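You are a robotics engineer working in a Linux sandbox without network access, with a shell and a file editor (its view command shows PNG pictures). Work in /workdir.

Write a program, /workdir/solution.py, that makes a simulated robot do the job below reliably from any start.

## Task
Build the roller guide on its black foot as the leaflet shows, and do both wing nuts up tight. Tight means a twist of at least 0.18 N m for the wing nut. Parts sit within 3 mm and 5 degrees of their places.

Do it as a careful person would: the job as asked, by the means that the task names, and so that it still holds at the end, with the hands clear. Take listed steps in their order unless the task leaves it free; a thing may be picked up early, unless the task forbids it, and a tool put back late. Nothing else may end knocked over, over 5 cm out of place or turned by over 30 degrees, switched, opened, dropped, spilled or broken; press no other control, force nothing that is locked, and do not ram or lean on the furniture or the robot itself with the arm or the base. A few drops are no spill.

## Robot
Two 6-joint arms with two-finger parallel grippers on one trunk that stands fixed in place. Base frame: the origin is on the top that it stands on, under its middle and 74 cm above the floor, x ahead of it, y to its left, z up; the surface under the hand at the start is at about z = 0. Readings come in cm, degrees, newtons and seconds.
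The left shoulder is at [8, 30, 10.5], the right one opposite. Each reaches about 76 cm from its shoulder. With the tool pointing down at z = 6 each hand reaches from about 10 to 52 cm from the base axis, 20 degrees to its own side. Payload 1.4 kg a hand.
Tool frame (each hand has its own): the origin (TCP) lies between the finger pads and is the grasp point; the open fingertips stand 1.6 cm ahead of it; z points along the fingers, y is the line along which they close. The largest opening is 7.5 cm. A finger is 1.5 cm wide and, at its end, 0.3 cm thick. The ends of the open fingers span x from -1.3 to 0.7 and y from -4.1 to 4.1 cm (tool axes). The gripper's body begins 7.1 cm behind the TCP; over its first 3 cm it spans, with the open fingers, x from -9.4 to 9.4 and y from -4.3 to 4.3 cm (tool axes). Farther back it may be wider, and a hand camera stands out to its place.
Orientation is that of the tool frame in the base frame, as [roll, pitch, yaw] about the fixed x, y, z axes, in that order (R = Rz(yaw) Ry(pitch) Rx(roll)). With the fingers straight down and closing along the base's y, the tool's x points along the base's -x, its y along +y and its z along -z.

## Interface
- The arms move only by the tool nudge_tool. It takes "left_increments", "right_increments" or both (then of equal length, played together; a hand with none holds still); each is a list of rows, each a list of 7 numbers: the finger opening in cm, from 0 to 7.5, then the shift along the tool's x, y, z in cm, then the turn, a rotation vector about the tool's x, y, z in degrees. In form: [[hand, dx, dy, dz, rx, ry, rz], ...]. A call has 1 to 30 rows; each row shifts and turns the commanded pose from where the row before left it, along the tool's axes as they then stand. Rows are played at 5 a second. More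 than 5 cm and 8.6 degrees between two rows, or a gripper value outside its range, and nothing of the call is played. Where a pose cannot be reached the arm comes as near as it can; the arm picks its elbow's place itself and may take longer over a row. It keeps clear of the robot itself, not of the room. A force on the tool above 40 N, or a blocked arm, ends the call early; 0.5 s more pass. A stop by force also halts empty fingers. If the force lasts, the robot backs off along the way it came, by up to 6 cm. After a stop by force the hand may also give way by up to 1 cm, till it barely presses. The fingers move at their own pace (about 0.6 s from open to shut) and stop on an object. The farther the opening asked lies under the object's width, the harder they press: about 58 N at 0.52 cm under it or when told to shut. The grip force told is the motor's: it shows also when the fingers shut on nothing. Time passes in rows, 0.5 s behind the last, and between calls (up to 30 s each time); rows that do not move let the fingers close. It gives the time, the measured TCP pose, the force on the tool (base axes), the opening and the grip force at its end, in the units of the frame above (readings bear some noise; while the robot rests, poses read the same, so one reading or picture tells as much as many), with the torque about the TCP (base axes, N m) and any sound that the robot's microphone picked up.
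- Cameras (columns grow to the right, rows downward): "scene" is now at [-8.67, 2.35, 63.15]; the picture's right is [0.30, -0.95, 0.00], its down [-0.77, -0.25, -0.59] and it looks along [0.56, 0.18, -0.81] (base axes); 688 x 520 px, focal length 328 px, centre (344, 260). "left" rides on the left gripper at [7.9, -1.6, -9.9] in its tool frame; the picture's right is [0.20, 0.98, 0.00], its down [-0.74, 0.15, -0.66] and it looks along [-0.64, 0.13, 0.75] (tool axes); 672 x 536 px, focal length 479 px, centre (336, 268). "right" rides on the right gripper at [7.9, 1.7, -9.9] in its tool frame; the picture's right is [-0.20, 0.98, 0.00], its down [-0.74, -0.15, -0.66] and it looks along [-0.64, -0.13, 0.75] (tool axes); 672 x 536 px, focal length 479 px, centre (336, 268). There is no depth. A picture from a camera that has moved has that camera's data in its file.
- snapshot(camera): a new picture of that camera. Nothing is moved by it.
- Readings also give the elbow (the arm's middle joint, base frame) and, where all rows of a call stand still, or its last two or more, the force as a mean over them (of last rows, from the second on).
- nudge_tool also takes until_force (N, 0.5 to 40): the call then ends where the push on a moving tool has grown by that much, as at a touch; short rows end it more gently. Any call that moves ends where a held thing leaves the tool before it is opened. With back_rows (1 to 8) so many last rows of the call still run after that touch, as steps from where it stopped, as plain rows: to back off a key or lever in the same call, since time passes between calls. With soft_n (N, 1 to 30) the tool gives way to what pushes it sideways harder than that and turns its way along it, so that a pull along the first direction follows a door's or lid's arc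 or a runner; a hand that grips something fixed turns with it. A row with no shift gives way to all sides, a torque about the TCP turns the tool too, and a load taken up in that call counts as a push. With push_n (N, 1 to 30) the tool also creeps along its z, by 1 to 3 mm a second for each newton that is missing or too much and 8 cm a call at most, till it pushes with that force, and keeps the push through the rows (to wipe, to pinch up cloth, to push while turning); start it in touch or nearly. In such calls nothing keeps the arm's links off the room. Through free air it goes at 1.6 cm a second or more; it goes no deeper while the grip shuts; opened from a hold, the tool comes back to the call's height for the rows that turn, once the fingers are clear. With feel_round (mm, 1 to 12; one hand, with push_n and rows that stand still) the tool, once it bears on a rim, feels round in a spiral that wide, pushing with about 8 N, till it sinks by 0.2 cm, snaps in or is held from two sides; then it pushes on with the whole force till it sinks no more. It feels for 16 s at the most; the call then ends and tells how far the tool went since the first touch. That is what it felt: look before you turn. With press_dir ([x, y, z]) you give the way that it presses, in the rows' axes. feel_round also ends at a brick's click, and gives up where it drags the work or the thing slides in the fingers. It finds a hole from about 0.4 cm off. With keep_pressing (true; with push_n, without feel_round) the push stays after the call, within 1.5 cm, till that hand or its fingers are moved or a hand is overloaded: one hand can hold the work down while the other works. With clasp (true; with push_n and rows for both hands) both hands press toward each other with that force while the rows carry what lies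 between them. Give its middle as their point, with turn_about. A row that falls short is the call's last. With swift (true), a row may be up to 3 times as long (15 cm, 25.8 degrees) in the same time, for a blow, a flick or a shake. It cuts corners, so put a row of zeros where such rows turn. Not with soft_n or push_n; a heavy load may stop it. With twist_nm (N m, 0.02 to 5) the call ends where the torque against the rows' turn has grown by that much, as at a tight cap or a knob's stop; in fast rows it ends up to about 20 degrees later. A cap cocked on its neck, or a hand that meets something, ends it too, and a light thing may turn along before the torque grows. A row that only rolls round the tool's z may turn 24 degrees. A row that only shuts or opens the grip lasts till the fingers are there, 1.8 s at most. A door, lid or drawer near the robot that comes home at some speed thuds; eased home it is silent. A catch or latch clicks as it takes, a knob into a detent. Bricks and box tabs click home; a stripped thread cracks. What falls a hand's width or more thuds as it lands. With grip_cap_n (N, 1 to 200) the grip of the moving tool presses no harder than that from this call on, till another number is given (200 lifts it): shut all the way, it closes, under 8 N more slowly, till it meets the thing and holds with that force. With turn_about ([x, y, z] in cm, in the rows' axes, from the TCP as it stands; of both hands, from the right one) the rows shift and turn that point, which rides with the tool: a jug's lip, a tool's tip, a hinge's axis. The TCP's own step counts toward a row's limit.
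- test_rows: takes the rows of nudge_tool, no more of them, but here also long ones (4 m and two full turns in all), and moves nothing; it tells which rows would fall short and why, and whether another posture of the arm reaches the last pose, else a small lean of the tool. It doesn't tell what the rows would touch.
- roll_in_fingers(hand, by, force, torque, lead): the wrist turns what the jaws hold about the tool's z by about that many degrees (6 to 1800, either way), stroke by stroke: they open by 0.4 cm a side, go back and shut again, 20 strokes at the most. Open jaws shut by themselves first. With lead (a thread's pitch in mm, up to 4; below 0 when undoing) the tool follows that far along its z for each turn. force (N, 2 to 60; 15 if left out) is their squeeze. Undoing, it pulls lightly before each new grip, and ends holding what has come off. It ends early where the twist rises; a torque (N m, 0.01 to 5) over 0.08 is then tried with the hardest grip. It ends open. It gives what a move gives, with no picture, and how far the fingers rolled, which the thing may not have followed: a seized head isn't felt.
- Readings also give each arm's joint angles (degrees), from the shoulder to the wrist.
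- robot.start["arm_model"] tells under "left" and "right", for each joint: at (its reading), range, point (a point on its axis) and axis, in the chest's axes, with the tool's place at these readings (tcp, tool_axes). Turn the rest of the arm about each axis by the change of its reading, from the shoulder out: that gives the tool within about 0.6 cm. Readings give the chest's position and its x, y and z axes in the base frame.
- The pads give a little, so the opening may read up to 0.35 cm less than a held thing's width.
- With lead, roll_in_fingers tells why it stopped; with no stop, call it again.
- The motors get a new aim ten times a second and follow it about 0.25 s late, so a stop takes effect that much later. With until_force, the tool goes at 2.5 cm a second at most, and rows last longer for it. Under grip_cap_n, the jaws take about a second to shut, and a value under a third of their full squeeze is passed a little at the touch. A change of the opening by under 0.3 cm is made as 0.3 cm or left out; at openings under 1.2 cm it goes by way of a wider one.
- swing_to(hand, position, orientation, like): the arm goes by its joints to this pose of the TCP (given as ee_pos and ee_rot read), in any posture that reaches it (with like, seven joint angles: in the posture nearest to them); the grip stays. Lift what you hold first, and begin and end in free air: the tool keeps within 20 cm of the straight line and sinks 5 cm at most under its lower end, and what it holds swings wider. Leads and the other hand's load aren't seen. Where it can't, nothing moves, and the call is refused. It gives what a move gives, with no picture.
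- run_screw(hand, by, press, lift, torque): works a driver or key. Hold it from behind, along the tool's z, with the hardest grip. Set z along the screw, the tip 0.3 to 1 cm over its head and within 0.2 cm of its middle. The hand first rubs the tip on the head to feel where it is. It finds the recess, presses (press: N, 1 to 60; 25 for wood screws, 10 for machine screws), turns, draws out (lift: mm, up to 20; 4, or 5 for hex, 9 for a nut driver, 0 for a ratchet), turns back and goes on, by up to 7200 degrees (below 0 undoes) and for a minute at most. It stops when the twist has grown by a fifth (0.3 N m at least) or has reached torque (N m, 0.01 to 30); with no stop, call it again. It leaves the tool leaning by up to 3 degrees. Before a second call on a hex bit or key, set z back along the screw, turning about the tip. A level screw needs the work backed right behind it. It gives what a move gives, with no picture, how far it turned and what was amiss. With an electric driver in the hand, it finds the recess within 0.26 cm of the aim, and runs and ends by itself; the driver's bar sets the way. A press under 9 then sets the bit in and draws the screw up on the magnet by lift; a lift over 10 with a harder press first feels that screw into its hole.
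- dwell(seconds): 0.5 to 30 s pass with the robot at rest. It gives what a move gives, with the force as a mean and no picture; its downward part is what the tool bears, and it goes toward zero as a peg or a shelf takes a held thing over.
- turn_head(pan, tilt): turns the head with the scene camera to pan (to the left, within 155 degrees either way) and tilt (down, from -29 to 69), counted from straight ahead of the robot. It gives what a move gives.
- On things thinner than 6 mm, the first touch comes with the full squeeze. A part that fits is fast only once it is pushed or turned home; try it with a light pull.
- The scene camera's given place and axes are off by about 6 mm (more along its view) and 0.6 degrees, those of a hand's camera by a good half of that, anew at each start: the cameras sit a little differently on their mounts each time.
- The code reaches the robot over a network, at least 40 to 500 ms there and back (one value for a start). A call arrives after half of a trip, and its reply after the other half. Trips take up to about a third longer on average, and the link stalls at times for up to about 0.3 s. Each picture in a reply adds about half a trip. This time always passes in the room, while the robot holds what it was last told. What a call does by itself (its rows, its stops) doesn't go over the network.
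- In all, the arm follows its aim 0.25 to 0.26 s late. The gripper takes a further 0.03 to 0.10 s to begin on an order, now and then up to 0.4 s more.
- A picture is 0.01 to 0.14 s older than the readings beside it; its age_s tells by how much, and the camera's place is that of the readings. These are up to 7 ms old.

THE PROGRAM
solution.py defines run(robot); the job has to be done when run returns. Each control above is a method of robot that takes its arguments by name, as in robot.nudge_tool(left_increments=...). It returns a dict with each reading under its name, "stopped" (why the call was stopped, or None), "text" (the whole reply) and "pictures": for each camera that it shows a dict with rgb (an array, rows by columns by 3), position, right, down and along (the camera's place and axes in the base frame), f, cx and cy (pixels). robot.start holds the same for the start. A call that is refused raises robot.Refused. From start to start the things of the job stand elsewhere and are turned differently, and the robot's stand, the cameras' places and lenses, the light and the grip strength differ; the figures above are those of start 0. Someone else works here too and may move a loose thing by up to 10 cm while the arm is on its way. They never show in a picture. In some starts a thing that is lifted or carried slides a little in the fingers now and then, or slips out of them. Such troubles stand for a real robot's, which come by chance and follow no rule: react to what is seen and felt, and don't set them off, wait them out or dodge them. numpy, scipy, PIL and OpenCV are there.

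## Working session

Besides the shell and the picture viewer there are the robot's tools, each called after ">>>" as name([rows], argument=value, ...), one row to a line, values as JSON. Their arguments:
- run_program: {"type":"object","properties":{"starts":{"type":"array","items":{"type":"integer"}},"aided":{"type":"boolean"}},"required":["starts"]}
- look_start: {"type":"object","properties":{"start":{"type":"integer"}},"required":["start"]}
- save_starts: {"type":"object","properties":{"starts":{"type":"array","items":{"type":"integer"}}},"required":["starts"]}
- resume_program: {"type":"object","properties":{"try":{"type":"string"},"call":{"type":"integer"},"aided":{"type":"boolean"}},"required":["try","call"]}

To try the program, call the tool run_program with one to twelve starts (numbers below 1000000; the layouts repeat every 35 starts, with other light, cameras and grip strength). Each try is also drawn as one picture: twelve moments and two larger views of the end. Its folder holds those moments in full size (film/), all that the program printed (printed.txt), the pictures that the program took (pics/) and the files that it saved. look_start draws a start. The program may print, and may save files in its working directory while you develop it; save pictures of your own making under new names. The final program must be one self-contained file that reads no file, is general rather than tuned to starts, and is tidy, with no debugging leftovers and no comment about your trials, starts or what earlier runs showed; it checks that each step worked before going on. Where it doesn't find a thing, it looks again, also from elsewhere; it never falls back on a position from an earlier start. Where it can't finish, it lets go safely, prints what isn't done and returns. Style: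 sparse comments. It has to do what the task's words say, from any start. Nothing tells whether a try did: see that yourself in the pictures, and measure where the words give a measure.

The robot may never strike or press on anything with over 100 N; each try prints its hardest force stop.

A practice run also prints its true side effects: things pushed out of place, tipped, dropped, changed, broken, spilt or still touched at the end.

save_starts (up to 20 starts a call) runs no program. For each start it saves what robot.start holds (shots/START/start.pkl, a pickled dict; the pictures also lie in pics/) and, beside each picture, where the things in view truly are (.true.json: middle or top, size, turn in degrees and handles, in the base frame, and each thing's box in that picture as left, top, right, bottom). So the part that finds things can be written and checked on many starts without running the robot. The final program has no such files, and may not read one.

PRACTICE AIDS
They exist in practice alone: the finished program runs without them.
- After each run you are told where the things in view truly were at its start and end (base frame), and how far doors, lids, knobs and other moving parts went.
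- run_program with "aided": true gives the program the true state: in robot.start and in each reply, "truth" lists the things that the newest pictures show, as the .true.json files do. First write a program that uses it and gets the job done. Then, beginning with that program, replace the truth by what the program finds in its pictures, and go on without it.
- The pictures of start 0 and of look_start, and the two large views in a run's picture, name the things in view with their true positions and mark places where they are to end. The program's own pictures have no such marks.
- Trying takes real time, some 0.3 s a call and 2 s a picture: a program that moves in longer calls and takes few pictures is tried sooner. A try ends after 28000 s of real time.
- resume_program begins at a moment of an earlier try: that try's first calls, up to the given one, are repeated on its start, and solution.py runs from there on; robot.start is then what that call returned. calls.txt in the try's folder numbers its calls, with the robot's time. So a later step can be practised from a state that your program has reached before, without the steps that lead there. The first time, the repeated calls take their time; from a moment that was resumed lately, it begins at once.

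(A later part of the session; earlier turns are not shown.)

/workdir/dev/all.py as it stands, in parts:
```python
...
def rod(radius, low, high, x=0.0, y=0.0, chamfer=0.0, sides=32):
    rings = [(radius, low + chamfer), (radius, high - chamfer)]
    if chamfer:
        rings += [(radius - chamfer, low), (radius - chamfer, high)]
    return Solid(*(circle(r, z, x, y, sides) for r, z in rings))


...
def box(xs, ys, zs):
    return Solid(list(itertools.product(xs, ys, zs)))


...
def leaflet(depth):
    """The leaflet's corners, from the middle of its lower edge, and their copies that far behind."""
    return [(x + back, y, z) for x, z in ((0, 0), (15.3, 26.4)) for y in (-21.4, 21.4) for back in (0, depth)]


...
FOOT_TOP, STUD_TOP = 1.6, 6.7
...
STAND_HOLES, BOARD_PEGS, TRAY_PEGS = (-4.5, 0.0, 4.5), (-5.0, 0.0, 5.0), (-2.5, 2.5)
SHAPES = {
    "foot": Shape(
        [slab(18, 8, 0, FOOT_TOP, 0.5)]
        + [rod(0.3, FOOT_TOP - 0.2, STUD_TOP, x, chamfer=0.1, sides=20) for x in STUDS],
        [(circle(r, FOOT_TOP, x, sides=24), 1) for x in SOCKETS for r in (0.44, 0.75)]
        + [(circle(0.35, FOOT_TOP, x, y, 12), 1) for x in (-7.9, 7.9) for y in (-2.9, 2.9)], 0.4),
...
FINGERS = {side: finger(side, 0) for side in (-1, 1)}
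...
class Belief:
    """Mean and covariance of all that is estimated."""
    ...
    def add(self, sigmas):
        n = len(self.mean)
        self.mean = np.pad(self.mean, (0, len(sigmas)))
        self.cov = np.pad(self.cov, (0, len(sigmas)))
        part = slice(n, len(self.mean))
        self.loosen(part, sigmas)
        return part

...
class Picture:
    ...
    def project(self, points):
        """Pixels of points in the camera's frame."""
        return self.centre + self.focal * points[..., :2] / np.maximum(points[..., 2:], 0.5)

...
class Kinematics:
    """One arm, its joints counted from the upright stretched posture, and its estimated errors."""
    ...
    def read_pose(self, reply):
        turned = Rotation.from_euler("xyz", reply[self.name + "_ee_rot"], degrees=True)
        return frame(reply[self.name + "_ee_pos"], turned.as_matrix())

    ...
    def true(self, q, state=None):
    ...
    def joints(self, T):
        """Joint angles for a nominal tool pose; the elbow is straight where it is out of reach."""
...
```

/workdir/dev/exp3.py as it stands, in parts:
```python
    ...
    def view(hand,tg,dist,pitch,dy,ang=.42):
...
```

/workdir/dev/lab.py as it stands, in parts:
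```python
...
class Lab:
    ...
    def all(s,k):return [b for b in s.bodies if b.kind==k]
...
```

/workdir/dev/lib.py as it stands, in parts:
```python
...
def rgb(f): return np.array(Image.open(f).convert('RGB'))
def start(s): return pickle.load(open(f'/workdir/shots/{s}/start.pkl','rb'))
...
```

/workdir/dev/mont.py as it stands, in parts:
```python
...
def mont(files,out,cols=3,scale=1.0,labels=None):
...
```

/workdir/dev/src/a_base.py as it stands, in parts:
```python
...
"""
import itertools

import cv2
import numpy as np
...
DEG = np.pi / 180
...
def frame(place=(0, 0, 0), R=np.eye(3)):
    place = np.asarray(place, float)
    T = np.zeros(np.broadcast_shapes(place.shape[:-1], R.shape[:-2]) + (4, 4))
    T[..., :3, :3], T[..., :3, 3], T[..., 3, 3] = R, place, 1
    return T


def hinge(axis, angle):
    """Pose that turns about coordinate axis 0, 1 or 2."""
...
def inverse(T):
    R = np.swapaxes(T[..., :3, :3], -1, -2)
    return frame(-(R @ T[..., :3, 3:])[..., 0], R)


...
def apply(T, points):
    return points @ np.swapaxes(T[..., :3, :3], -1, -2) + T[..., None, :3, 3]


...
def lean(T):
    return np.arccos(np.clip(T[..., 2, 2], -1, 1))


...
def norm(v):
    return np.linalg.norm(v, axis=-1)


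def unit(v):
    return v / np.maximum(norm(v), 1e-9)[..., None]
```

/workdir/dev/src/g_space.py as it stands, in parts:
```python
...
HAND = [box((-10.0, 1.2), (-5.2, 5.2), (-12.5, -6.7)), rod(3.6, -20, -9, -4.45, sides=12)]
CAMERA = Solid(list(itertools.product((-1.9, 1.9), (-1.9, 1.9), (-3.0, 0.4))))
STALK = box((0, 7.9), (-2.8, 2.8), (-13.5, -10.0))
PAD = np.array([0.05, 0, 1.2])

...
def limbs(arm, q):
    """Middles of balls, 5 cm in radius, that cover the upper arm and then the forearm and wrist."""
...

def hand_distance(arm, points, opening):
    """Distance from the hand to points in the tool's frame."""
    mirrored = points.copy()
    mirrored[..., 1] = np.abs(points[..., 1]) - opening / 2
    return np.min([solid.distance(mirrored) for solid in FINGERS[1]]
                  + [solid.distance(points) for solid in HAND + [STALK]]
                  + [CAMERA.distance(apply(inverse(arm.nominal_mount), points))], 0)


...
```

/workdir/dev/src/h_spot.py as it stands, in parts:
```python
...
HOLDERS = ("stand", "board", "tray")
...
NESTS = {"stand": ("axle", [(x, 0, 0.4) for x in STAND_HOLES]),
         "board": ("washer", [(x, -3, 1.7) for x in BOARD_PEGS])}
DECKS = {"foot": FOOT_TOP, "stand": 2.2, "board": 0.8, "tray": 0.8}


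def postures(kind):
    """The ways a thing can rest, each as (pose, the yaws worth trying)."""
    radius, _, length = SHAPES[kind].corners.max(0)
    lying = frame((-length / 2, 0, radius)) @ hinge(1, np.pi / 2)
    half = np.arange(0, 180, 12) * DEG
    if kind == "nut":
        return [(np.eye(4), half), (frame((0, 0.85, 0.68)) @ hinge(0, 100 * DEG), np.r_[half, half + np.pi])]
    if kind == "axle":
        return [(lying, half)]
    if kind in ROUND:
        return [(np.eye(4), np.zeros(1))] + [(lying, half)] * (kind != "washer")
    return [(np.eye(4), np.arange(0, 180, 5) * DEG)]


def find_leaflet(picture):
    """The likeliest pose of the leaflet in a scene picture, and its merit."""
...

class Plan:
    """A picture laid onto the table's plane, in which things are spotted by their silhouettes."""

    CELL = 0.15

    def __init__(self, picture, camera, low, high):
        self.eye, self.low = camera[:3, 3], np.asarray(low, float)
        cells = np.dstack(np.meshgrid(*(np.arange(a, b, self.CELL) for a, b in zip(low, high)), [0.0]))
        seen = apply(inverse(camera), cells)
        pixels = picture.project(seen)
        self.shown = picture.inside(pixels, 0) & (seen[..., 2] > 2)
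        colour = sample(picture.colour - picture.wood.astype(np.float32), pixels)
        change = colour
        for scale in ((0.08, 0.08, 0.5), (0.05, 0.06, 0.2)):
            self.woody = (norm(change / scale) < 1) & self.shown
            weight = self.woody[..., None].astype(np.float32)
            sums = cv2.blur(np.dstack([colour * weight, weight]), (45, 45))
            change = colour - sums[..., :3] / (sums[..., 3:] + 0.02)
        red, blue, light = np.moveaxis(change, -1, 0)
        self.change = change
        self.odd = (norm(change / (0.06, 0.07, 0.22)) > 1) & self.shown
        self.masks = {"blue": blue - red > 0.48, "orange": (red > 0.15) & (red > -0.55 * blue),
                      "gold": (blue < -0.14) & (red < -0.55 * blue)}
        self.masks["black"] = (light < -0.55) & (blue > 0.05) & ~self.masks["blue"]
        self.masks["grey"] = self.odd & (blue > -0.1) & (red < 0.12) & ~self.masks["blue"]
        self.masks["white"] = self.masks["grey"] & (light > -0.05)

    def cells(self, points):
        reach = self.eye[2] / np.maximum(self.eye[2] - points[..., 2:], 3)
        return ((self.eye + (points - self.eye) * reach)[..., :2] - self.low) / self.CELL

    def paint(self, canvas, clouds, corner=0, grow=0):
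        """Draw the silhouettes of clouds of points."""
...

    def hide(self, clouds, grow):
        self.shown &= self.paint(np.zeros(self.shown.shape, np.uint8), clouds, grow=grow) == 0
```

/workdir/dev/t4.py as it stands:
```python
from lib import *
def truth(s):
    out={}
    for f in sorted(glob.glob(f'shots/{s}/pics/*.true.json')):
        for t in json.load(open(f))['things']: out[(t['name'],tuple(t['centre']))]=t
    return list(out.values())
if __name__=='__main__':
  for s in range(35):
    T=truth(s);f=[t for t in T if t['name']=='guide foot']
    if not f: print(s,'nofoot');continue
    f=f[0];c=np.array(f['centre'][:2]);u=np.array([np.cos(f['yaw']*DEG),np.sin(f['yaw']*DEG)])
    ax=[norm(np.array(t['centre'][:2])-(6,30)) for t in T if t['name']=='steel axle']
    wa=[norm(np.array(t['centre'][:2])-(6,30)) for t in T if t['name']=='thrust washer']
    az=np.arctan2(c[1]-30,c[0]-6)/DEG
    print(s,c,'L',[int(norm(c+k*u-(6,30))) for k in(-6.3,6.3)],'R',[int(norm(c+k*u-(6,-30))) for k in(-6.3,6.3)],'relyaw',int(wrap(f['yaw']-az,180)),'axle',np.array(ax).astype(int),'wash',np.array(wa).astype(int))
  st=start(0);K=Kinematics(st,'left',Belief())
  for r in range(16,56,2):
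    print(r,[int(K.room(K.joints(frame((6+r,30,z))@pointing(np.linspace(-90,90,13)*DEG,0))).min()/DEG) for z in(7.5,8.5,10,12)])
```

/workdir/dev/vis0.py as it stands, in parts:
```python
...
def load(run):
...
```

View /workdir/v/a.png

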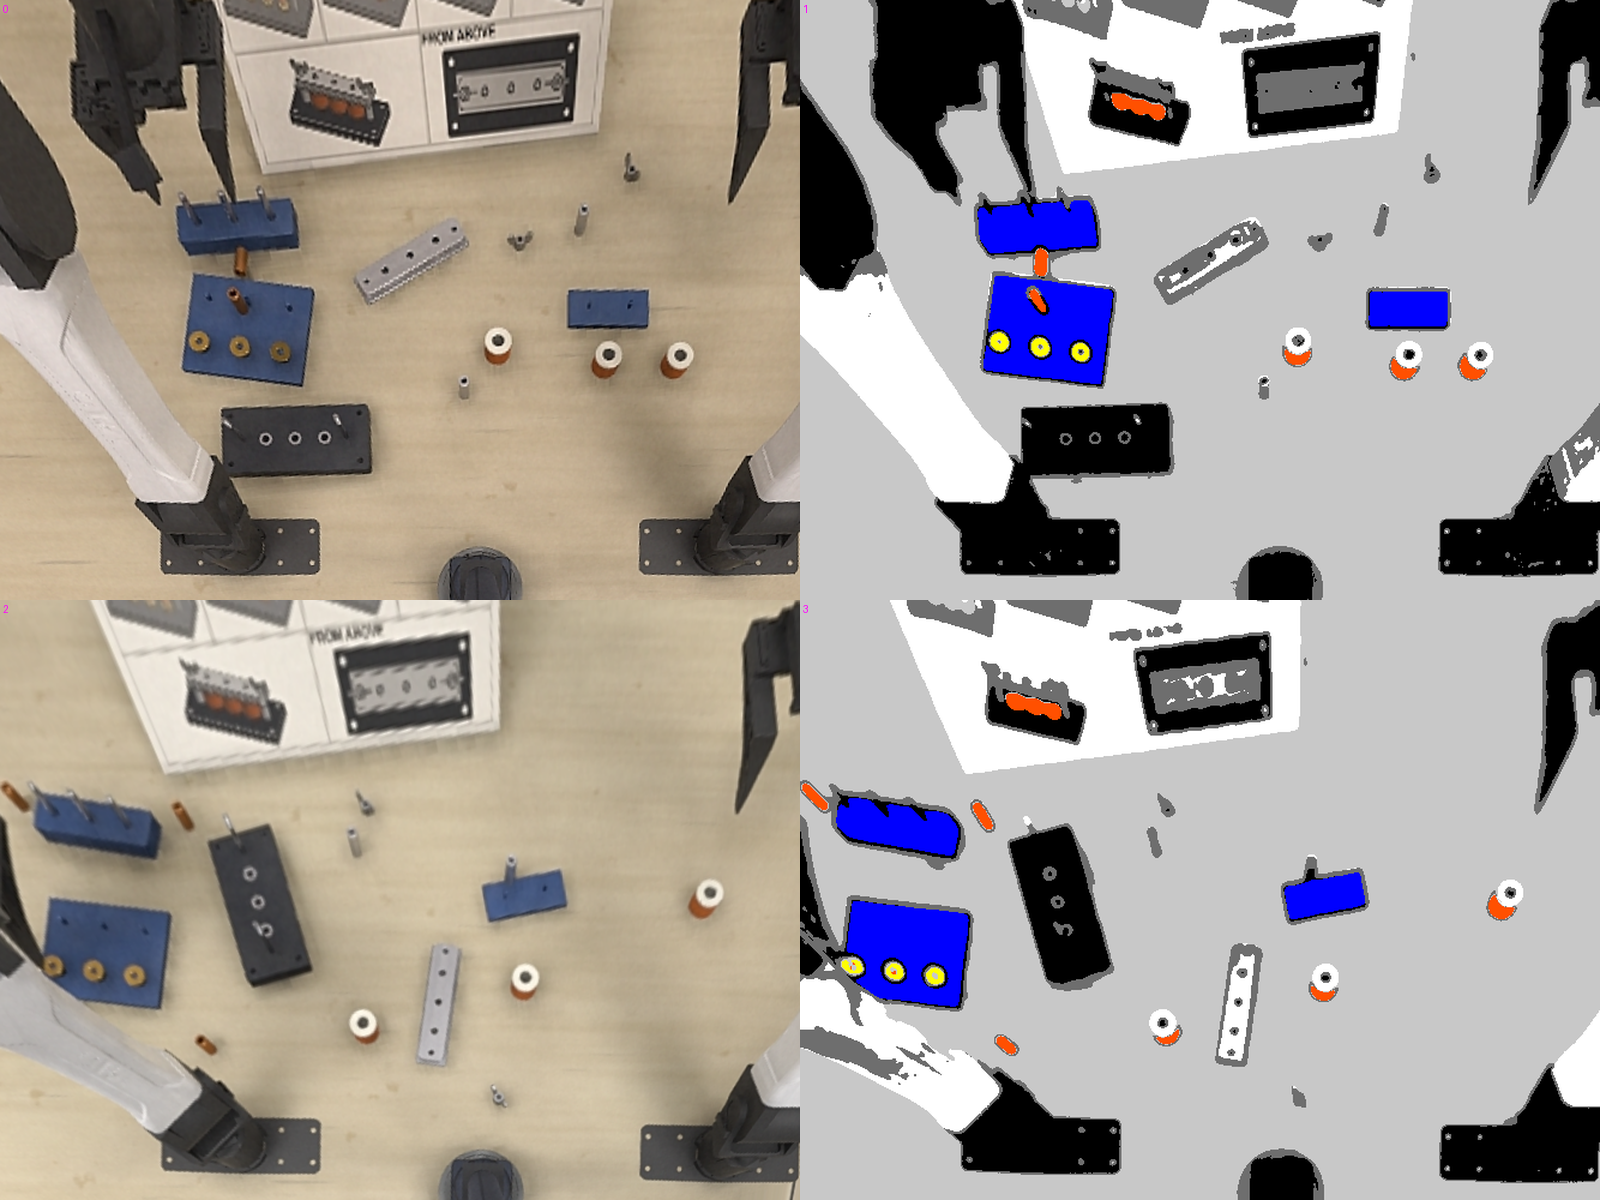

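```bash
cd /workdir; python - <<'EOF'
p='dev/src/h_spot.py';s=open(p).read()
s=s.replace('''         "board": ("washer", [(x, -3, 1.7) for x in BOARD_PEGS])}
DECKS = {"foot": FOOT_TOP, "stand": 2.2, "board": 0.8, "tray": 0.8}
''','''         "board": ("washer", [(x, -3, 1.7) for x in BOARD_PEGS]),
         "tray": ("spacer", [(x, 0, 0.8) for x in TRAY_PEGS])}
DECKS = {"foot": FOOT_TOP, "stand": 2.2, "board": 0.8, "tray": 0.8}
Sighting = namedtuple("Sighting", "merit kind pose")
''')
s=s.replace('''    return [(np.eye(4), np.arange(0, 180, 5) * DEG)]
''','''    return [(np.eye(4), np.arange(0, 180, 6) * DEG)]


def clouds(kind, pose):
    return [apply(pose, solid.corners) for solid in SHAPES[kind].solids]


def over(thing, pose, point):
    """Whether a point lies above the foot or a holder."""
    return np.all(np.abs(apply(inverse(pose), point[None])[0, :2]) < SHAPES[thing].corners.max(0)[:2])
''')
a=s.index("        self.change = change");b=s.index("    def cells(")
s=s[:a]+'''        self.odd = norm(change / (0.06, 0.07, 0.22)) > 1
        self.blue = blue - red > 0.48
        self.orange = (red > 0.15) & (red > -0.55 * blue)
        self.gold = (blue < -0.14) & ~self.orange
        self.black = (light < -0.55) & (blue > 0.05) & ~swollen(self.blue, 2)
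        self.grey = self.odd & ~swollen(self.blue | self.orange | self.gold, 2)
        self.white = self.odd & (light > -0.05) & ~self.gold

'''+s[b:]
s=s.replace('''class Plan:''','''def swollen(mask, cells):
    disc = cv2.getStructuringElement(cv2.MORPH_ELLIPSE, (2 * cells + 1,) * 2)
    return cv2.dilate(mask.astype(np.uint8), disc) > 0


class Plan:''')
a=s.index("    def hide(")
s=s[:a]+'''    def silhouette(self, clouds, grow=0):
        return self.paint(np.zeros(self.shown.shape, np.uint8), clouds, grow=grow) > 0

    def hide(self, clouds, grow):
        self.shown &= ~self.silhouette(clouds, grow)

    def place(self, cell, height):
        """The point at a height that is seen in front of a cell."""
        return self.eye + (np.r_[self.low + self.CELL * cell, 0] - self.eye) * (1 - height / self.eye[2])

    def matches(self, kind, mask, cell, scope, decks):
        """For each way a thing may rest near a cell, how well it fills a mask without spilling over."""
        shape = SHAPES[kind]
        rim = int(max(0.6, 0.25 * shape.radius) / self.CELL)
        for rest, yaws in postures(kind):
            middle = apply(rest, shape.middle[None])[0, 2]
            deck = max([DECKS[thing] for thing, pose in decks
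                        if over(thing, pose, self.place(cell, DECKS[thing] + middle))], default=0)
            spot = frame(self.place(cell, deck + middle) - middle * Z)
            half = int(norm(self.cells(apply(spot @ rest, shape.corners)) - cell).max() * 1.15) + rim
            size = (2 * (half + scope) + 1,) * 2
            shown, filled = (cv2.getRectSubPix(np.pad(image, 1).view(np.uint8), size, (cell + 1).tolist(), None, cv2.CV_32F)
                             for image in (self.shown, mask & self.shown))
            for yaw in yaws:
                pose = spot @ hinge(2, yaw) @ rest
                stamp = self.paint(np.zeros((2 * half + 1,) * 2, np.float32), clouds(kind, pose), cell - half)
                hits, area, near = (cv2.matchTemplate(image, pattern, cv2.TM_CCORR) for image, pattern in
                                    ((filled, stamp), (shown, stamp), (filled, np.float32(swollen(stamp, rim)))))
                merits = hits / (np.maximum(area, 0.5 * area + 0.4 * stamp.sum()) + near - hits)
                _, merit, _, best = cv2.minMaxLoc(merits)
                shift = self.place(cell + best - scope, deck + middle) - self.place(cell, deck + middle)
                yield Sighting(merit, kind, frame(shift) @ pose)

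    def spot(self, seeds, masks, areas, least, decks=()):
        """Explain the blobs of the seeds' mask, within a range of areas, by the kinds that have a mask."""
        _, labels, stats, _ = cv2.connectedComponentsWithStats((seeds & self.shown).view(np.uint8))
        sizes = stats[:, 4] * self.CELL ** 2
        found = []
        for label in np.flatnonzero((sizes > areas[0]) & (sizes < areas[1])):
            blob = (labels == label) & seeds
            around = swollen(blob, 8) & ~swollen(blob, 4) & self.shown
            if (self.woody | self.blue)[around].sum() < 0.35 * around.sum():
                continue
            while (blob & self.shown).sum() * self.CELL ** 2 > areas[0]:
                cells = np.argwhere(blob & self.shown)[:, ::-1]
                cell, scope = cells.mean(0).round(), int(0.3 * np.ptp(cells, axis=0).max()) + 8
                best = max((match for kind, mask in masks.items() for match in self.matches(kind, mask, cell, scope, decks)),
                           key=lambda match: match.merit)
                covered = self.silhouette(clouds(best.kind, best.pose), 0.45)
                if best.merit < least or not (covered & blob & self.shown).any():
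                    break
                found.append(best)
                blob &= ~covered
                if best.kind not in DECKS:
                    self.shown &= ~covered
        return found

    def big_things(self):
        """The foot and the holders."""
        laden = self.blue | self.gold | self.orange
        found = self.spot(self.black, {"foot": self.black | self.gold | self.orange | self.grey}, (50, 400), 0.55)
        found += self.spot(self.blue, dict.fromkeys(HOLDERS, laden), (20, 500), 0.5)
        for k, (merit, kind, pose) in enumerate(found):
            if kind == "board":
                pose = max(pose, pose @ hinge(2, np.pi), key=lambda T: self.gold[self.silhouette(
                    [apply(T @ frame(nest), SHAPES["washer"].corners) for nest in NESTS[kind][1]])].sum())
                found[k] = Sighting(merit, kind, pose)
        return found

    def parts(self, decks):
        """The parts on the table and on the decks, each given as (kind, pose)."""
        found = []
        for thing, pose in decks:
            kind, nests = NESTS.get(thing, (None, ()))
            for nest in nests:
                cloud = clouds(kind, pose @ frame(nest))
                cells = self.silhouette(cloud) & self.shown
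                filling = self.gold if kind == "washer" else self.odd & ~self.blue
                merit = filling[cells].sum() / (cells.sum() + 20)
                if merit > 0.25:
                    found.append(Sighting(merit, kind, pose @ frame(nest)))
                    self.hide(cloud, 0.45)
        found += self.spot(self.orange, {"roller": self.orange | self.white, "bush": self.orange}, (0.8, 40), 0.35, decks)
        found += self.spot(self.gold, {"washer": self.gold}, (2, 20), 0.45, decks)
        for thing, pose in decks:
            if thing == "foot":
                self.hide(clouds(thing, pose), 0.6)
        found += self.spot(self.grey, {"rail": self.grey}, (20, 150), 0.55, decks)
        return found + self.spot(self.grey, dict.fromkeys(("spacer", "nut", "axle"), self.grey), (1.1, 25), 0.35, decks)
'''
open(p,'w').write(s)
p='dev/src/a_base.py';s=open(p).read()
s=s.replace("import itertools\n","import itertools\nfrom collections import namedtuple\n");open(p,'w').write(s)
p='dev/src/g_space.py';s=open(p).read()
s=s.replace('''def hand_distance(''','''def arm_clouds(arm, q, opening):
    """Clouds of points whose hulls cover an arm from its base plate to its finger tips."""
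    tool, balls = arm.true(q), limbs(arm, q)
    ball = 4.2 * unit(np.array(list(itertools.product((-1, 0, 1), repeat=3))))
    hand = [solid.corners + side * opening / 2 * Y for side in FINGERS for solid in FINGERS[side]]
    hand += [solid.corners for solid in HAND + [STALK]] + [apply(arm.nominal_mount, CAMERA.corners)]
    return ([solid.corners + arm.base * (1, 1, 0) for solid in ARM_BASE] + [apply(tool, points) for points in hand]
            + [np.vstack([a + ball, b + ball]) for a, b in zip(balls, balls[1:])])


def hand_distance(''')
s=s.replace('''PAD = np''','''ARM_BASE = [box((-3.8, 3.8), (-10, 10), (0, 0.5)), rod(4, 0, 10.5, sides=12)]
POLE = [rod(5.5, 0, 0.8, sides=12), rod(3.3, 0, 48, sides=12)]
PAD = np''')
open(p,'w').write(s)
EOF
cat > dev/t15.py <<'EOF'
from t4 import *
import time
exec(open('dev/t13.py').read().split('def find')[0])
NAMES={'guide foot':'foot','steel axle':'axle','thrust washer':'washer','bronze bush':'bush','guide roller':'roller','spacer':'spacer','top rail':'rail','wing nut':'nut'}
ims=[];errs=[]
for s in (map(int,sys.argv[1:]) if sys.argv[1:] else range(35)):
    st=start(s);p=Picture(st['pictures']['scene']);t=time.time();P=Plan(p,p.pose,(-20,-60),(85,80))
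    for h in('left','right'):
        K=Kinematics(st,h,Belief());P.hide(arm_clouds(K,K.joints(K.read_pose(st)),7.5),1.2)
    P.hide([x.corners for x in POLE],1.5);P.hide([apply(find_leaflet(p)[1],np.array(leaflet(18)))],1.0)
    big=P.big_things();F=big+P.parts([(k,T) for m,k,T in big]);dt=time.time()-t
    TT=[t for t in json.load(open(f'shots/{s}/pics/000_scene.true.json'))['things'] if t['name'] in NAMES]
    out=[];used=set()
    for t in TT:
        k=NAMES[t['name']];d=[norm(apply(T,SHAPES[kk].middle[None])[0][:2]-t['centre'][:2]) if kk not in HOLDERS else 99 for m,kk,T in F];i=int(np.argmin(d))
        if d[i]>2.5:out.append('MISS %s%s'%(k,np.round(t['centre'][:2]).astype(int)));continue
        used.add(i);errs.append(d[i])
        if F[i].kind!=k:out.append('%s as %s %.2f'%(k,F[i].kind,F[i].merit))
        elif (lean(F[i].pose)>.5)!=(t['tilt']>30):out.append('%s tilt %d %.2f'%(k,t['tilt'],F[i].merit))
    out+=['x%s%.2f%s'%(k,m,T[:2,3].round().astype(int)) for i,(m,k,T) in enumerate(F) if i not in used and k not in HOLDERS]
    print(s,'%.1fs'%dt,''.join(k[0] for m,k,T in big),*out)
    im=p.rgb.astype(np.uint8).copy();im=cv2.resize(im,None,fx=2,fy=2,interpolation=cv2.INTER_CUBIC)
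    for m,k,T in F:
        for c in clouds(k,T):cv2.polylines(im,[cv2.convexHull((2*p.project(apply(inverse(p.pose),c))+.5).round().astype(np.int32))],True,(255,0,0),1)
    ims.append(im)
print(np.percentile(errs,[50,90,99]))
if len(ims)<5:mont(ims,'v/a.png',2,.7)
EOF
python dev/t15.py
```

```text
0 3.5s f MISS axle[76 34] MISS roller[ 32 -16] MISS axle[72 31] MISS washer[54 39] MISS roller[23 -7] MISS axle[69 28] MISS bush[64 33] MISS roller[32 -1] spacer tilt 0 0.68 MISS nut[14  2] xrail0.73[ 39 -55] xrail0.73[  8 -47] xrail0.82[ 77 -44] xrail0.72[ 60 -33] xrail0.55[-10  -1] xrail0.64[46 47] xaxle0.76[ 52 -59] xnut0.51[ 38 -50] xnut0.81[ 43 -41] xnut0.86[ 69 -38] xnut0.68[75 29] xnut0.64[78 32] xnut0.61[65 28] xnut0.57[68 24] xaxle0.44[70 25] xaxle0.46[56 27] xnut0.36[57 28] xaxle0.72[11 29] xaxle0.51[50 31]
1 3.5s ftb axle as spacer 0.42 bush tilt 0 0.67 MISS roller[26 -7] axle as spacer 0.32 MISS bush[25 56] MISS axle[50 43] roller as spacer 0.71 MISS nut[ 21 -14] xbush0.79[43 17] xrail0.67[81 73] xrail0.76[79 68] xspacer0.86[ 45 -46] xaxle0.86[ 37 -46] xnut0.73[ 44 -46] xnut0.85[38 14] xaxle0.41[46 47] xaxle0.53[47 40] xaxle0.42[47 41] xspacer0.87[83 62] xnut0.79[19 72] xnut0.76[83 78]
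2 3.5s ftb MISS axle[49 37] roller as bush 0.80 MISS axle[48 33] MISS roller[ 29 -14] MISS axle[46 28] MISS bush[22  1] MISS spacer[28 -1] MISS spacer[25  9] xrail0.60[ 82 -32] xrail0.56[50 50] xrail0.64[19 80] xrail0.65[35 80] xaxle0.80[ 54 -53] xspacer0.88[ 48 -39] xnut0.86[26 16] xaxle0.68[13 30] xnut0.59[12 29] xaxle0.78[79 32] xnut0.56[52 34] xspacer0.84[43 78] xspacer0.84[47 78] xnut0.82[52 78]
3 3.4s ffftt axle tilt 0 0.41 MISS washer[20 48] MISS roller[ 21 -15] MISS axle[40 33] MISS bush[46 20] axle as spacer 0.34 roller as bush 0.74 MISS rail[39 -7] MISS spacer[ 42 -20] nut tilt 0 0.82 MISS nut[15 -9] xfoot0.67[ 16 -59] xfoot0.68[-14  -3] xspacer0.33[42 34] xspacer0.41[43 39] xbush0.81[47 21] xrail0.88[  1 -57] xrail0.75[48 75] xnut0.84[ 27 -59] xspacer0.80[ 52 -53] xnut0.45[ 51 -53] xspacer0.72[ 46 -21] xspacer0.69[37 13] xnut0.51[41 26] xnut0.38[46 32]
4 4.1s fbs axle as nut 0.36 axle tilt 0 0.65 MISS bush[33 44] roller as bush 0.79 axle tilt 0 0.47 MISS roller[29 -2] MISS spacer[35  4] xaxle0.37[49 36] xaxle0.38[47 40] xaxle0.43[45 44] xbush0.68[35 45] xwasher0.65[ -7 -10] xwasher0.63[-7 -7] xrail0.76[ 84 -10] xrail0.76[ 84 -30] xrail0.62[85 63] xspacer0.75[ 28 -59] xspacer0.80[ 24 -57] xnut0.38[ 19 -57] xnut0.87[ 26 -30] xnut0.82[ 43 -28] xspacer0.69[ 54 -29] xspacer0.72[ 82 -21] xnut0.67[ 83 -22] xnut0.70[14 31] xnut0.39[52 34] xnut0.44[48 33] xspacer0.80[34 50] xspacer0.82[38 52] xaxle0.74[42 53] xspacer0.79[53 55] xspacer0.83[83 71] xspacer0.86[83 75]
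5 3.6s ffsb MISS roller[25 -3] MISS axle[44 45] MISS roller[ 23 -10] MISS axle[45 40] roller tilt 0 0.72 spacer tilt 0 0.73 nut tilt 0 0.85 xfoot0.66[ 15 -59] xwasher0.57[-8 -7] xwasher0.63[ -8 -10] xwasher0.58[-7  3] xwasher0.49[-7  7] xrail0.66[ -2 -57] xrail0.88[ 82 -32] xrail0.87[ 81 -17] xrail0.57[54 77] xnut0.83[ 26 -59] xspacer0.73[ 55 -53] xspacer0.79[ 47 -52] xaxle0.41[35 34] xaxle0.40[23 28] xaxle0.40[34 28] xaxle0.54[43 37] xaxle0.55[43 38] xspacer0.80[49 49] xnut0.77[47 48] xaxle0.75[61 79] xaxle0.55[68 79]
6 4.0s fftt MISS axle[49 43] roller as bush 0.79 MISS axle[47 39] MISS washer[31 43] MISS bush[34  7] roller as bush 0.78 axle tilt 0 0.50 washer as axle 0.37 MISS roller[28  0] xfoot0.69[ 17 -59] xspacer0.47[33 40] xrail0.91[  2 -57] xrail0.84[ 82 -10] xrail0.65[ 82 -30] xrail0.84[47 76] xnut0.87[ 28 -59] xaxle0.85[ 56 -53] xspacer0.70[ 46 -22] xspacer0.76[ 80 -20] xnut0.75[ 81 -22] xspacer0.71[ 37 -22] xaxle0.81[81 -1] xaxle0.52[45 40] xaxle0.49[42 35] xaxle0.44[46 44] xaxle0.42[47 32] xaxle0.37[41 41] xaxle0.76[ 8 42] xspacer0.78[38 67] xaxle0.80[34 62]
7 3.1s fftt MISS axle[44 38] MISS axle[45 34] MISS roller[ 17 -13] MISS axle[46 29] MISS washer[21 34] MISS bush[30  2] MISS roller[ 22 -20] MISS spacer[ 29 -20] MISS nut[10  1] MISS nut[19  4] xfoot0.60[49 73] xwasher0.57[ -8 -17] xwasher0.55[ -8 -14] xwasher0.52[-8 -9] xwasher0.49[-8 -7] xrail0.58[ 19 -56] xspacer0.73[ 49 -52] xspacer0.79[ 50 -53] xnut0.46[ 55 -55] xaxle0.68[42 30] xaxle0.63[41 35] xaxle0.58[50 31] xnut0.64[ 9 42] xnut0.75[39 66]
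8 3.3s ffb MISS axle[42 52] MISS washer[26 50] MISS bush[33 62] MISS roller[28  4] MISS axle[44 47] bush tilt 0 0.64 MISS axle[45 43] MISS bush[29 60] MISS roller[ 28 -12] MISS spacer[ 20 -11] xfoot0.85[ 17 -55] xrail0.72[  2 -57] xrail0.99[  1 -53] xrail0.87[ 82 -31] xnut0.68[ 28 -59] xspacer0.71[ 48 -51] xspacer0.76[ 52 -53] xnut0.73[ 53 -51] xaxle0.74[ 80 -22] xnut0.57[ 80 -23] xnut0.75[ 40 -19] xaxle0.75[ 79 -15] xnut0.56[79 -8] xnut0.50[73 -7] xnut0.44[68 -7] xnut0.40[63 -7] xaxle0.37[33 42] xaxle0.39[24 35] xaxle0.61[35 60]
9 4.5s ftbt MISS foot[28  2] axle tilt 0 0.50 roller tilt 0 0.67 axle as spacer 0.28 roller as spacer 0.73 axle as spacer 0.33 MISS roller[ 29 -15] spacer tilt 0 0.74 xfoot0.59[41 77] xbush0.77[ 37 -30] xrail0.65[ 84 -35] xrail0.55[81 31] xrail0.86[23 78] xrail0.88[ 7 78] xaxle0.69[ 53 -53] xaxle0.41[ 33 -20] xaxle0.38[ 37 -19] xaxle0.41[23 23] xaxle0.38[35 29] xaxle0.36[36 34] xaxle0.39[28 23] xaxle0.36[23 23] xaxle0.56[45 37] xaxle0.48[40 29] xaxle0.46[39 27] xnut0.40[46 37] xnut0.77[40 70] xnut0.46[38 66] xnut0.86[-1 76] xnut0.59[53 79]
10 4.1s fttb MISS foot[20 10] MISS axle[54 14] MISS roller[43 -1] MISS bush[28 -1] MISS roller[34  6] bush tilt 0 0.78 roller as nut 0.62 MISS spacer[ 37 -14] MISS nut[23  1] xfoot0.83[-15   2] xrail0.78[-16 -56] xrail0.80[ 45 -51] xrail0.84[21 14] xspacer0.79[-20 -58] xnut0.78[-20 -56] xnut0.81[ 54 -51] xspacer0.82[ 41 -49] xnut0.52[ 13 -29] xnut0.36[ 10 -19] xspacer0.70[-19  -5] xspacer0.75[-18  -4] xnut0.57[-14  -3] xspacer0.71[12 10] xnut0.61[29 16] xaxle0.87[50 52]
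11 3.7s fffst axle tilt 0 0.44 MISS axle[40 36] axle as nut 0.49 MISS washer[23 35] roller as bush 0.79 MISS rail[ 39 -11] MISS spacer[45  2] MISS nut[38  4] xfoot0.70[-16  -7] xfoot0.57[47 72] xaxle0.38[ 23 -60] xaxle0.36[ 17 -60] xspacer0.70[ 53 -53] xspacer0.72[ 49 -51] xnut0.58[ 52 -53] xnut0.51[ 54 -52] xnut0.72[ 56 -14] xnut0.50[42 38] xnut0.48[40 29] xaxle0.37[39 29] xnut0.42[50 34] xnut0.42[54 35] xaxle0.58[35 63]
12 4.3s fttb MISS foot[30  4] MISS axle[53 35] MISS bush[10 20] roller as bush 0.77 MISS axle[52 30] axle as spacer 0.36 bush tilt 0 0.78 MISS roller[15 -9] xfoot0.69[39 78] xrail0.85[22 76] xaxle0.58[ 12 -45] xspacer0.79[ 81 -36] xnut0.76[ 81 -31] xnut0.81[ 38 -25] xnut0.85[49 10] xspacer0.72[43 14] xaxle0.50[47 25] xaxle0.43[53 23] xaxle0.80[79 30] xaxle0.80[80 24] xaxle0.37[44 25] xnut0.37[34 39] xnut0.68[57 37] xaxle0.44[50 32] xaxle0.54[49 51] xspacer0.81[41 70] xnut0.58[40 69] xnut0.89[51 78] xaxle0.76[23 79]
13 4.3s ffsb MISS axle[48 44] roller as bush 0.78 roller as bush 0.79 MISS axle[49 36] MISS spacer[32  6] MISS nut[26 11] xfoot0.79[ 14 -57] xrail0.69[  2 -57] xrail0.65[ 49 -51] xrail0.72[ 81 -32] xrail0.57[48 50] xspacer0.83[ 25 -58] xnut0.54[ 25 -57] xspacer0.86[  1 -53] xnut0.53[  0 -53] xnut0.64[ 78 -35] xspacer0.78[ 14 -30] xspacer0.85[ 17 -32] xaxle0.80[ 64 -31] xaxle0.82[ 58 -31] xaxle0.84[ 57 -31] xspacer0.70[47 -5] xspacer0.71[38 10] xaxle0.39[37 34] xaxle0.59[47 34] xaxle0.50[46 40] xnut0.65[48 32] xnut0.53[54 36]
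14 2.9s fftt axle tilt 0 0.59 axle tilt 0 0.47 axle tilt 0 0.48 MISS washer[28 37] MISS bush[37  5] MISS roller[27 -5] MISS spacer[46 10] MISS nut[15  2] xfoot0.72[ 16 -58] xspacer0.45[31 39] xrail0.62[  3 -56] xnut0.89[ 27 -59] xaxle0.83[ 54 -53] xspacer0.74[47 10] xnut0.43[52 34] xspacer0.76[50 78] xspacer0.79[47 74] xnut0.50[44 71]
15 3.2s fbt axle as nut 0.39 MISS washer[27 52] bush tilt 0 0.67 axle as spacer 0.45 axle as spacer 0.34 bush tilt 0 0.70 MISS roller[26 -5] MISS rail[24  6] MISS spacer[39 -3] xrail0.61[ 48 -52] xrail0.88[82 72] xrail0.60[82 57] xnut0.72[18  7] xnut0.80[49 14] xnut0.48[40 24] xnut0.53[13 31] xaxle0.37[24 39] xnut0.65[41 42] xnut0.65[49 54] xaxle0.48[42 45] xnut0.44[44 39] xnut0.36[48 48] xaxle0.75[34 57] xnut0.42[32 55]
16 5.2s tsb MISS foot[21  7] MISS axle[45 36] roller as bush 0.76 MISS axle[44 31] MISS washer[29 38] roller as bush 0.78 MISS axle[44 27] roller as spacer 0.70 MISS spacer[30  0] MISS spacer[ 18 -11] MISS nut[30  5] xbush0.81[ 52 -14] xrail0.58[ 21 -60] xrail0.65[ 49 -51] xrail0.61[ 82 -36] xrail0.58[20 12] xrail0.69[48 75] xspacer0.85[  9 -59] xaxle0.87[  3 -59] xaxle0.76[ 16 -31] xnut0.55[ 17 -32] xaxle0.43[ 38 -14] xnut0.76[ 45 -10] xspacer0.69[44 -1] xnut0.76[26 12] xspacer0.68[18 13] xnut0.80[20 16] xspacer0.70[42 13] xaxle0.36[34 31] xaxle0.58[47 31] xaxle0.75[46 49] xaxle0.72[56 79] xaxle0.36[62 79] xaxle0.61[ 9 80] xaxle0.55[16 80] xaxle0.53[22 80] xaxle0.53[28 80] xaxle0.54[34 80]
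17 3.6s fft MISS bush[54 55] roller as spacer 0.72 MISS washer[19 48] axle as spacer 0.29 nut tilt 0 0.86 xfoot0.85[ 15 -54] xbush0.78[43  9] xrail0.84[  1 -52] xrail0.64[ 53 -52] xrail0.69[50 75] xspacer0.83[ 25 -58] xnut0.47[  4 -55] xnut0.58[  9 -43] xnut0.49[ 55 -36] xaxle0.56[11 29] xnut0.58[51 29] xaxle0.50[44 41] xspacer0.52[46 46] xspacer0.77[50 50] xnut0.39[50 48] xnut0.50[43 69]
18 4.2s ftst MISS axle[46 48] bush tilt 0 0.79 MISS axle[46 44] MISS washer[28 41] MISS roller[ 28 -17] washer as axle 0.40 bush tilt 0 0.77 MISS roller[43 -9] spacer tilt 0 0.87 MISS nut[ 36 -14] MISS nut[35  9] xwasher0.53[-8 -7] xwasher0.60[ -8 -10] xrail0.79[ 20 -59] xrail0.88[ 82 -10] xrail0.88[ 83 -25] xrail0.68[51 77] xaxle0.79[  7 -57] xaxle0.85[ 56 -54] xaxle0.85[ 12 -45] xspacer0.77[ 81 -36] xaxle0.78[ 84 -39] xnut0.77[ 46 -12] xnut0.56[59 -3] xaxle0.38[27 31] xnut0.72[47 36] xaxle0.47[45 37] xaxle0.47[44 42] xaxle0.72[49 50] xnut0.57[50 46] xaxle0.66[41 68]
19 3.8s fttb roller tilt 0 0.56 MISS roller[31 -1] axle as spacer 0.32 MISS bush[31  9] MISS roller[19 -9] spacer tilt 0 0.79 spacer tilt 0 0.81 MISS nut[39  2] MISS nut[30 -6] xwasher0.64[ -7 -21] xwasher0.60[ -7 -25] xwasher0.60[ -7 -18] xwasher0.46[ -7 -28] xwasher0.57[-7 -6] xwasher0.55[ -7 -13] xwasher0.55[ -7 -10] xwasher0.55[-7  4] xrail0.87[ 82 -23] xrail0.62[ 82 -37] xrail0.69[48 75] xrail0.57[28 80] xspacer0.78[ 51 -52] xnut0.79[ 53 -52] xnut0.52[47 34] xaxle0.49[43 38] xnut0.36[41 29] xaxle0.35[40 34] xaxle0.81[48 49] xnut0.49[39 67] xspacer0.84[36 79] xspacer0.82[41 79] xnut0.77[46 79] xnut0.66[55 79]
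20 3.7s fttt MISS axle[48 45] MISS axle[47 40] MISS roller[21 -4] MISS axle[46 36] washer as spacer 0.50 MISS roller[ 18 -12] MISS spacer[33  2] MISS spacer[30 -5] nut tilt 0 0.84 xwasher0.62[-7 -8] xwasher0.54[-7 -6] xrail0.71[ 48 -51] xrail0.81[ 83 -30] xrail0.72[50 75] xaxle0.63[ 58 -31] xnut0.63[ 74 -32] xaxle0.55[ 59 -31] xaxle0.42[ 67 -32] xnut0.64[ 12 -29] xaxle0.66[ 18 -33] xaxle0.62[59 28] xaxle0.83[73 32] xspacer0.77[80 34] xnut0.64[46 33] xaxle0.48[43 36] xaxle0.37[44 42] xnut0.68[51 50] xaxle0.61[57 79]
21 3.3s ftbt axle as spacer 0.34 MISS axle[45 30] MISS roller[ 29 -16] MISS axle[45 25] MISS roller[30 -2] MISS spacer[25  2] xspacer0.37[ 36 -13] xrail0.88[ 82 -29] xnut0.37[ 51 -53] xnut0.85[ 53 -19] xnut0.52[51 27] xnut0.47[42 28] xnut0.40[31 36] xaxle0.35[42 30] xnut0.42[50 51]
22 3.3s ftb MISS axle[48 35] MISS bush[44  4] roller as spacer 0.70 MISS axle[48 30] MISS roller[29 -8] MISS axle[48 26] roller as spacer 0.70 spacer as nut 0.68 MISS spacer[ 18 -13] xbush0.83[43  7] xbush0.77[41 14] xaxle0.53[ 24 -60] xaxle0.41[ 18 -60] xaxle0.40[ 12 -60] xaxle0.38[  6 -60] xspacer0.71[ 47 -50] xspacer0.76[ 51 -52] xnut0.49[ 52 -51] xspacer0.80[50 26] xaxle0.51[44 31] xaxle0.49[44 23] xaxle0.47[44 25] xaxle0.43[51 31] xspacer0.77[50 51] xnut0.57[49 50]
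23 3.7s ftt axle as spacer 0.31 roller as spacer 0.72 axle as spacer 0.31 axle as nut 0.60 washer as spacer 0.56 bush tilt 0 0.74 MISS roller[22  6] MISS spacer[31  5] MISS nut[ 26 -10] xbush0.78[ 30 -22] xwasher0.61[-9  3] xrail0.80[48 75] xspacer0.73[ 49 -51] xspacer0.82[ 53 -53] xnut0.61[ 47 -39] xaxle0.37[ 54 -31] xspacer0.70[-9  0] xspacer0.66[-9 -4] xspacer0.73[-9 -3] xnut0.48[47 30] xaxle0.41[40 38] xaxle0.41[40 31] xaxle0.39[39 32] xnut0.66[ 9 41] xnut0.58[49 50] xaxle0.81[38 66] xaxle0.77[56 79] xaxle0.44[62 79]
24 3.6s fft axle as rail 0.55 washer as nut 0.41 bush tilt 0 0.59 axle tilt 0 0.54 MISS washer[16 50] bush tilt 0 0.65 MISS roller[18 -4] axle tilt 0 0.54 washer as nut 0.40 MISS bush[50 27] MISS rail[46 -5] MISS spacer[37 -9] MISS spacer[ 32 -15] xfoot0.63[ 44 -50] xspacer0.28[24 51] xspacer0.68[19 53] xbush0.77[52 26] xrail0.81[ 83 -31] xrail0.81[ 83 -15] xspacer0.68[46  1] xspacer0.81[48 -4] xaxle0.38[40  3] xnut0.65[47 10] xspacer0.81[11 28] xaxle0.86[14 29] xnut0.63[52 29] xaxle0.61[50 31] xaxle0.45[50 30] xaxle0.40[25 54] xaxle0.82[78 79] xaxle0.88[72 79] xspacer0.84[67 79]
25 3.2s fftb MISS axle[47 44] MISS roller[30  3] axle as spacer 0.26 axle as spacer 0.36 MISS nut[ 30 -13] MISS nut[21  1] xfoot0.59[ 47 -50] xwasher0.69[ -9 -18] xwasher0.54[ -9 -14] xwasher0.58[ -9 -11] xwasher0.58[-9  1] xwasher0.54[-9  8] xwasher0.49[-9  4] xwasher0.48[-8 12] xrail0.83[  8 -49] xspacer0.77[ 19 -52] xnut0.39[ 17 -50] xspacer0.80[ 12 -46] xnut0.72[  8 -43] xaxle0.38[  2 -41] xnut0.65[49 47] xaxle0.53[42 37] xaxle0.38[42 33] xaxle0.39[42 42]
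26 3.9s tbt MISS foot[18  9] axle as spacer 0.27 MISS bush[37  8] roller as bush 0.75 axle tilt 0 0.49 MISS bush[37 13] MISS roller[ 23 -39] MISS axle[45 26] roller as bush 0.80 spacer tilt 0 0.77 MISS spacer[32 -4] xrail0.80[ 81 -18] xrail0.62[ 82 -27] xrail0.73[48 51] xrail0.76[43 75] xaxle0.70[ 53 -52] xaxle0.73[ 12 -44] xaxle0.71[ 55 -35] xnut0.54[ 57 -36] xspacer0.73[ 31 -35] xspacer0.69[ 44 -30] xnut0.71[ 59 -30] xnut0.84[15 -9] xspacer0.76[50 29] xnut0.66[49 28] xnut0.58[48 26] xspacer0.78[11 28] xspacer0.88[15 30]
27 3.4s ttb MISS foot[28 -2] axle tilt 0 0.38 MISS bush[37  8] MISS roller[20  9] axle as spacer 0.26 roller as bush 0.82 axle as nut 0.63 MISS washer[29 16] MISS bush[30  8] spacer as nut 0.75 xspacer0.30[46 24] xwasher0.53[-8  8] xwasher0.53[-8 11] xwasher0.53[-8 14] xwasher0.57[-8 26] xwasher0.52[-8 22] xwasher0.53[-8 19] xwasher0.47[-8 24] xrail0.87[ 82 -24] xspacer0.83[ 52 -50] xspacer0.84[ 81 -35] xnut0.77[ 83 -34] xnut0.48[ 74 -31] xaxle0.38[ 38 -25] xnut0.69[ 59 -23] xnut0.72[ 38 -17] xnut0.68[37 -7] xnut0.47[47 15] xaxle0.44[42 15] xaxle0.38[42 11] xnut0.41[31 29] xnut0.35[48 21] xaxle0.78[ 8 42]
28 4.0s ft axle tilt 0 0.50 MISS washer[59 41] roller as bush 0.78 MISS axle[67 24] MISS washer[54 39] MISS bush[66 32] MISS roller[20  2] axle tilt 0 0.44 washer as axle 0.51 MISS bush[36 46] xspacer0.35[67 20] xspacer0.27[71 23] xwasher0.53[53 36] xwasher0.64[58 38] xrail0.82[  1 -47] xspacer0.79[ 46 -48] xnut0.79[ 46 -49] xaxle0.54[ 12 -45] xspacer0.79[ 56 -40] xnut0.60[ 54 -40] xspacer0.80[ 62 -31] xnut0.84[ 67 -31] xnut0.82[42 -6] xspacer0.78[-7 -2] xspacer0.72[-8 -5] xnut0.78[-7 -3] xnut0.44[31 10] xaxle0.50[78 26] xaxle0.50[65 16] xnut0.40[72 21] xspacer0.70[45 26] xnut0.54[52 30] xaxle0.42[59 29] xnut0.38[53 26] xaxle0.78[11 29] xnut0.71[18 32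] xspacer0.78[75 32] xspacer0.70[50 50] xspacer0.75[47 49] xspacer0.80[52 77]
29 3.9s ftbs MISS foot[30  6] MISS axle[45 36] roller as bush 0.79 axle as nut 0.36 MISS spacer[25 -4] MISS nut[13 -7] xfoot0.66[39 76] xwasher0.48[ -8 -16] xwasher0.48[ -8 -13] xwasher0.52[ -8 -10] xrail0.88[22 77] xaxle0.55[ 13 -45] xspacer0.70[ 42 -36] xaxle0.40[ 33 -20] xspacer0.70[35 12] xspacer0.76[39  9] xnut0.79[40  6] xaxle0.40[35 24] xaxle0.36[22 20] xaxle0.58[42 29] xaxle0.47[41 34] xaxle0.43[40 24] xaxle0.37[43 40] xspacer0.76[37 69] xaxle0.80[34 64] xspacer0.81[10 75] xnut0.68[51 78]
30 4.1s fttt axle as spacer 0.33 roller as bush 0.78 axle as spacer 0.26 MISS axle[42 23] MISS roller[30 -9] MISS spacer[12 -8] MISS spacer[33  4] xspacer0.36[36 -8] xwasher0.46[-7 -5] xwasher0.48[-7 -8] xrail0.74[49 77] xspacer0.80[ 51 -51] xnut0.60[ 53 -52] xaxle0.46[ 38 -15] xaxle0.39[ 34 -16] xspacer0.71[52 -8] xnut0.41[37 -5] xaxle0.59[46 22] xaxle0.56[39 29] xaxle0.56[40 23] xnut0.47[40 21] xaxle0.40[26 31] xaxle0.38[24 31] xnut0.43[45 31] xaxle0.38[32 35] xspacer0.80[39 69] xnut0.58[38 67] xaxle0.36[57 79]
31 4.2s ttt MISS foot[33  7] axle as spacer 0.40 roller as nut 0.80 axle as spacer 0.28 MISS washer[21 36] MISS roller[8 2] axle as nut 0.44 washer as spacer 0.63 MISS roller[15  5] MISS spacer[43  1] xwasher0.55[ -9 -58] xrail0.56[ 53 -53] xrail0.74[ 82 -30] xrail0.62[ 79 -27] xrail0.75[47 76] xrail0.60[39 80] xrail0.57[23 80] xnut0.75[ 77 -18] xspacer0.78[27 14] xspacer0.72[34 13] xspacer0.81[33 14] xnut0.57[45 33] xaxle0.41[41 38] xaxle0.39[43 32] xnut0.39[47 43] xaxle0.66[48 50] xspacer0.85[38 67] xnut0.79[15 78]
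32 4.2s ffftt MISS washer[61 39] bush tilt 0 0.72 roller as bush 0.83 MISS washer[58 35] MISS bush[74 34] MISS washer[54 32] bush tilt 0 0.66 MISS spacer[17 -3] MISS nut[ 12 -11] MISS nut[34 -3] xfoot0.82[  6 -53] xfoot0.64[-14  -3] xrail0.69[ -3 -43] xrail0.56[ 57 -36] xrail0.59[52 49] xnut0.81[ 16 -58] xaxle0.51[ 53 -55] xspacer0.75[ 46 -45] xspacer0.77[ 43 -47] xnut0.82[ 43 -48] xspacer0.79[  2 -44] xnut0.48[ 58 -41] xspacer0.68[54 18] xaxle0.42[51 32] xaxle0.83[79 79] xaxle0.82[72 79] xaxle0.88[66 79]
33 3.8s ffft MISS axle[70 34] MISS washer[53 39] MISS bush[27 39] MISS roller[15 -9] MISS axle[69 30] washer as spacer 0.57 bush as axle 0.62 roller as nut 0.67 axle tilt 0 0.53 washer as spacer 0.51 MISS roller[ 24 -18] MISS spacer[16 -2] xfoot0.62[  0 -48] xfoot0.59[-10  -4] xbush0.64[50 27] xrail0.84[ 49 -50] xspacer0.76[ 45 -45] xnut0.57[ 48 -46] xspacer0.74[ 56 -40] xspacer0.78[ 54 -39] xnut0.44[ 53 -38] xspacer0.60[ 6 12] xnut0.80[20 19] xnut0.68[76 31] xnut0.63[74 27] xnut0.60[68 22] xnut0.40[72 22] xnut0.36[74 30] xaxle0.43[47 28] xnut0.39[52 23] xaxle0.37[54 25] xspacer0.73[50 49] xspacer0.71[47 48] xspacer0.79[54 77] xnut0.38[51 75] xnut0.36[59 80]
34 4.9s fsbt axle as nut 0.54 MISS washer[27 39] MISS roller[23 -8] MISS axle[43 36] roller tilt 0 0.71 axle as spacer 0.33 bush tilt 0 0.81 roller as spacer 0.71 spacer as nut 0.67 xbush0.76[ 37 -30] xrail0.70[ 20 -60] xrail0.65[  5 -60] xrail0.74[ 49 -51] xrail0.75[47 74] xnut0.72[ 49 -38] xaxle0.79[ 17 -32] xaxle0.80[ 64 -31] xspacer0.79[ 54 -31] xaxle0.88[ 58 -31] xaxle0.81[60 -1] xaxle0.85[78 -1] xaxle0.81[72 -1] xaxle0.78[65 -1] xnut0.56[58 -1] xnut0.63[43  9] xaxle0.40[35 33] xaxle0.65[39 35] xnut0.55[48 42] xnut0.45[40 29] xnut0.43[41 41] xaxle0.42[38 29] xaxle0.38[43 30] xnut0.67[55 78]
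[0.916 1.858 2.427]
```

```bash
cd /workdir; python dev/t15.py 9 15 >/dev/null
```

```text
(no output)
```

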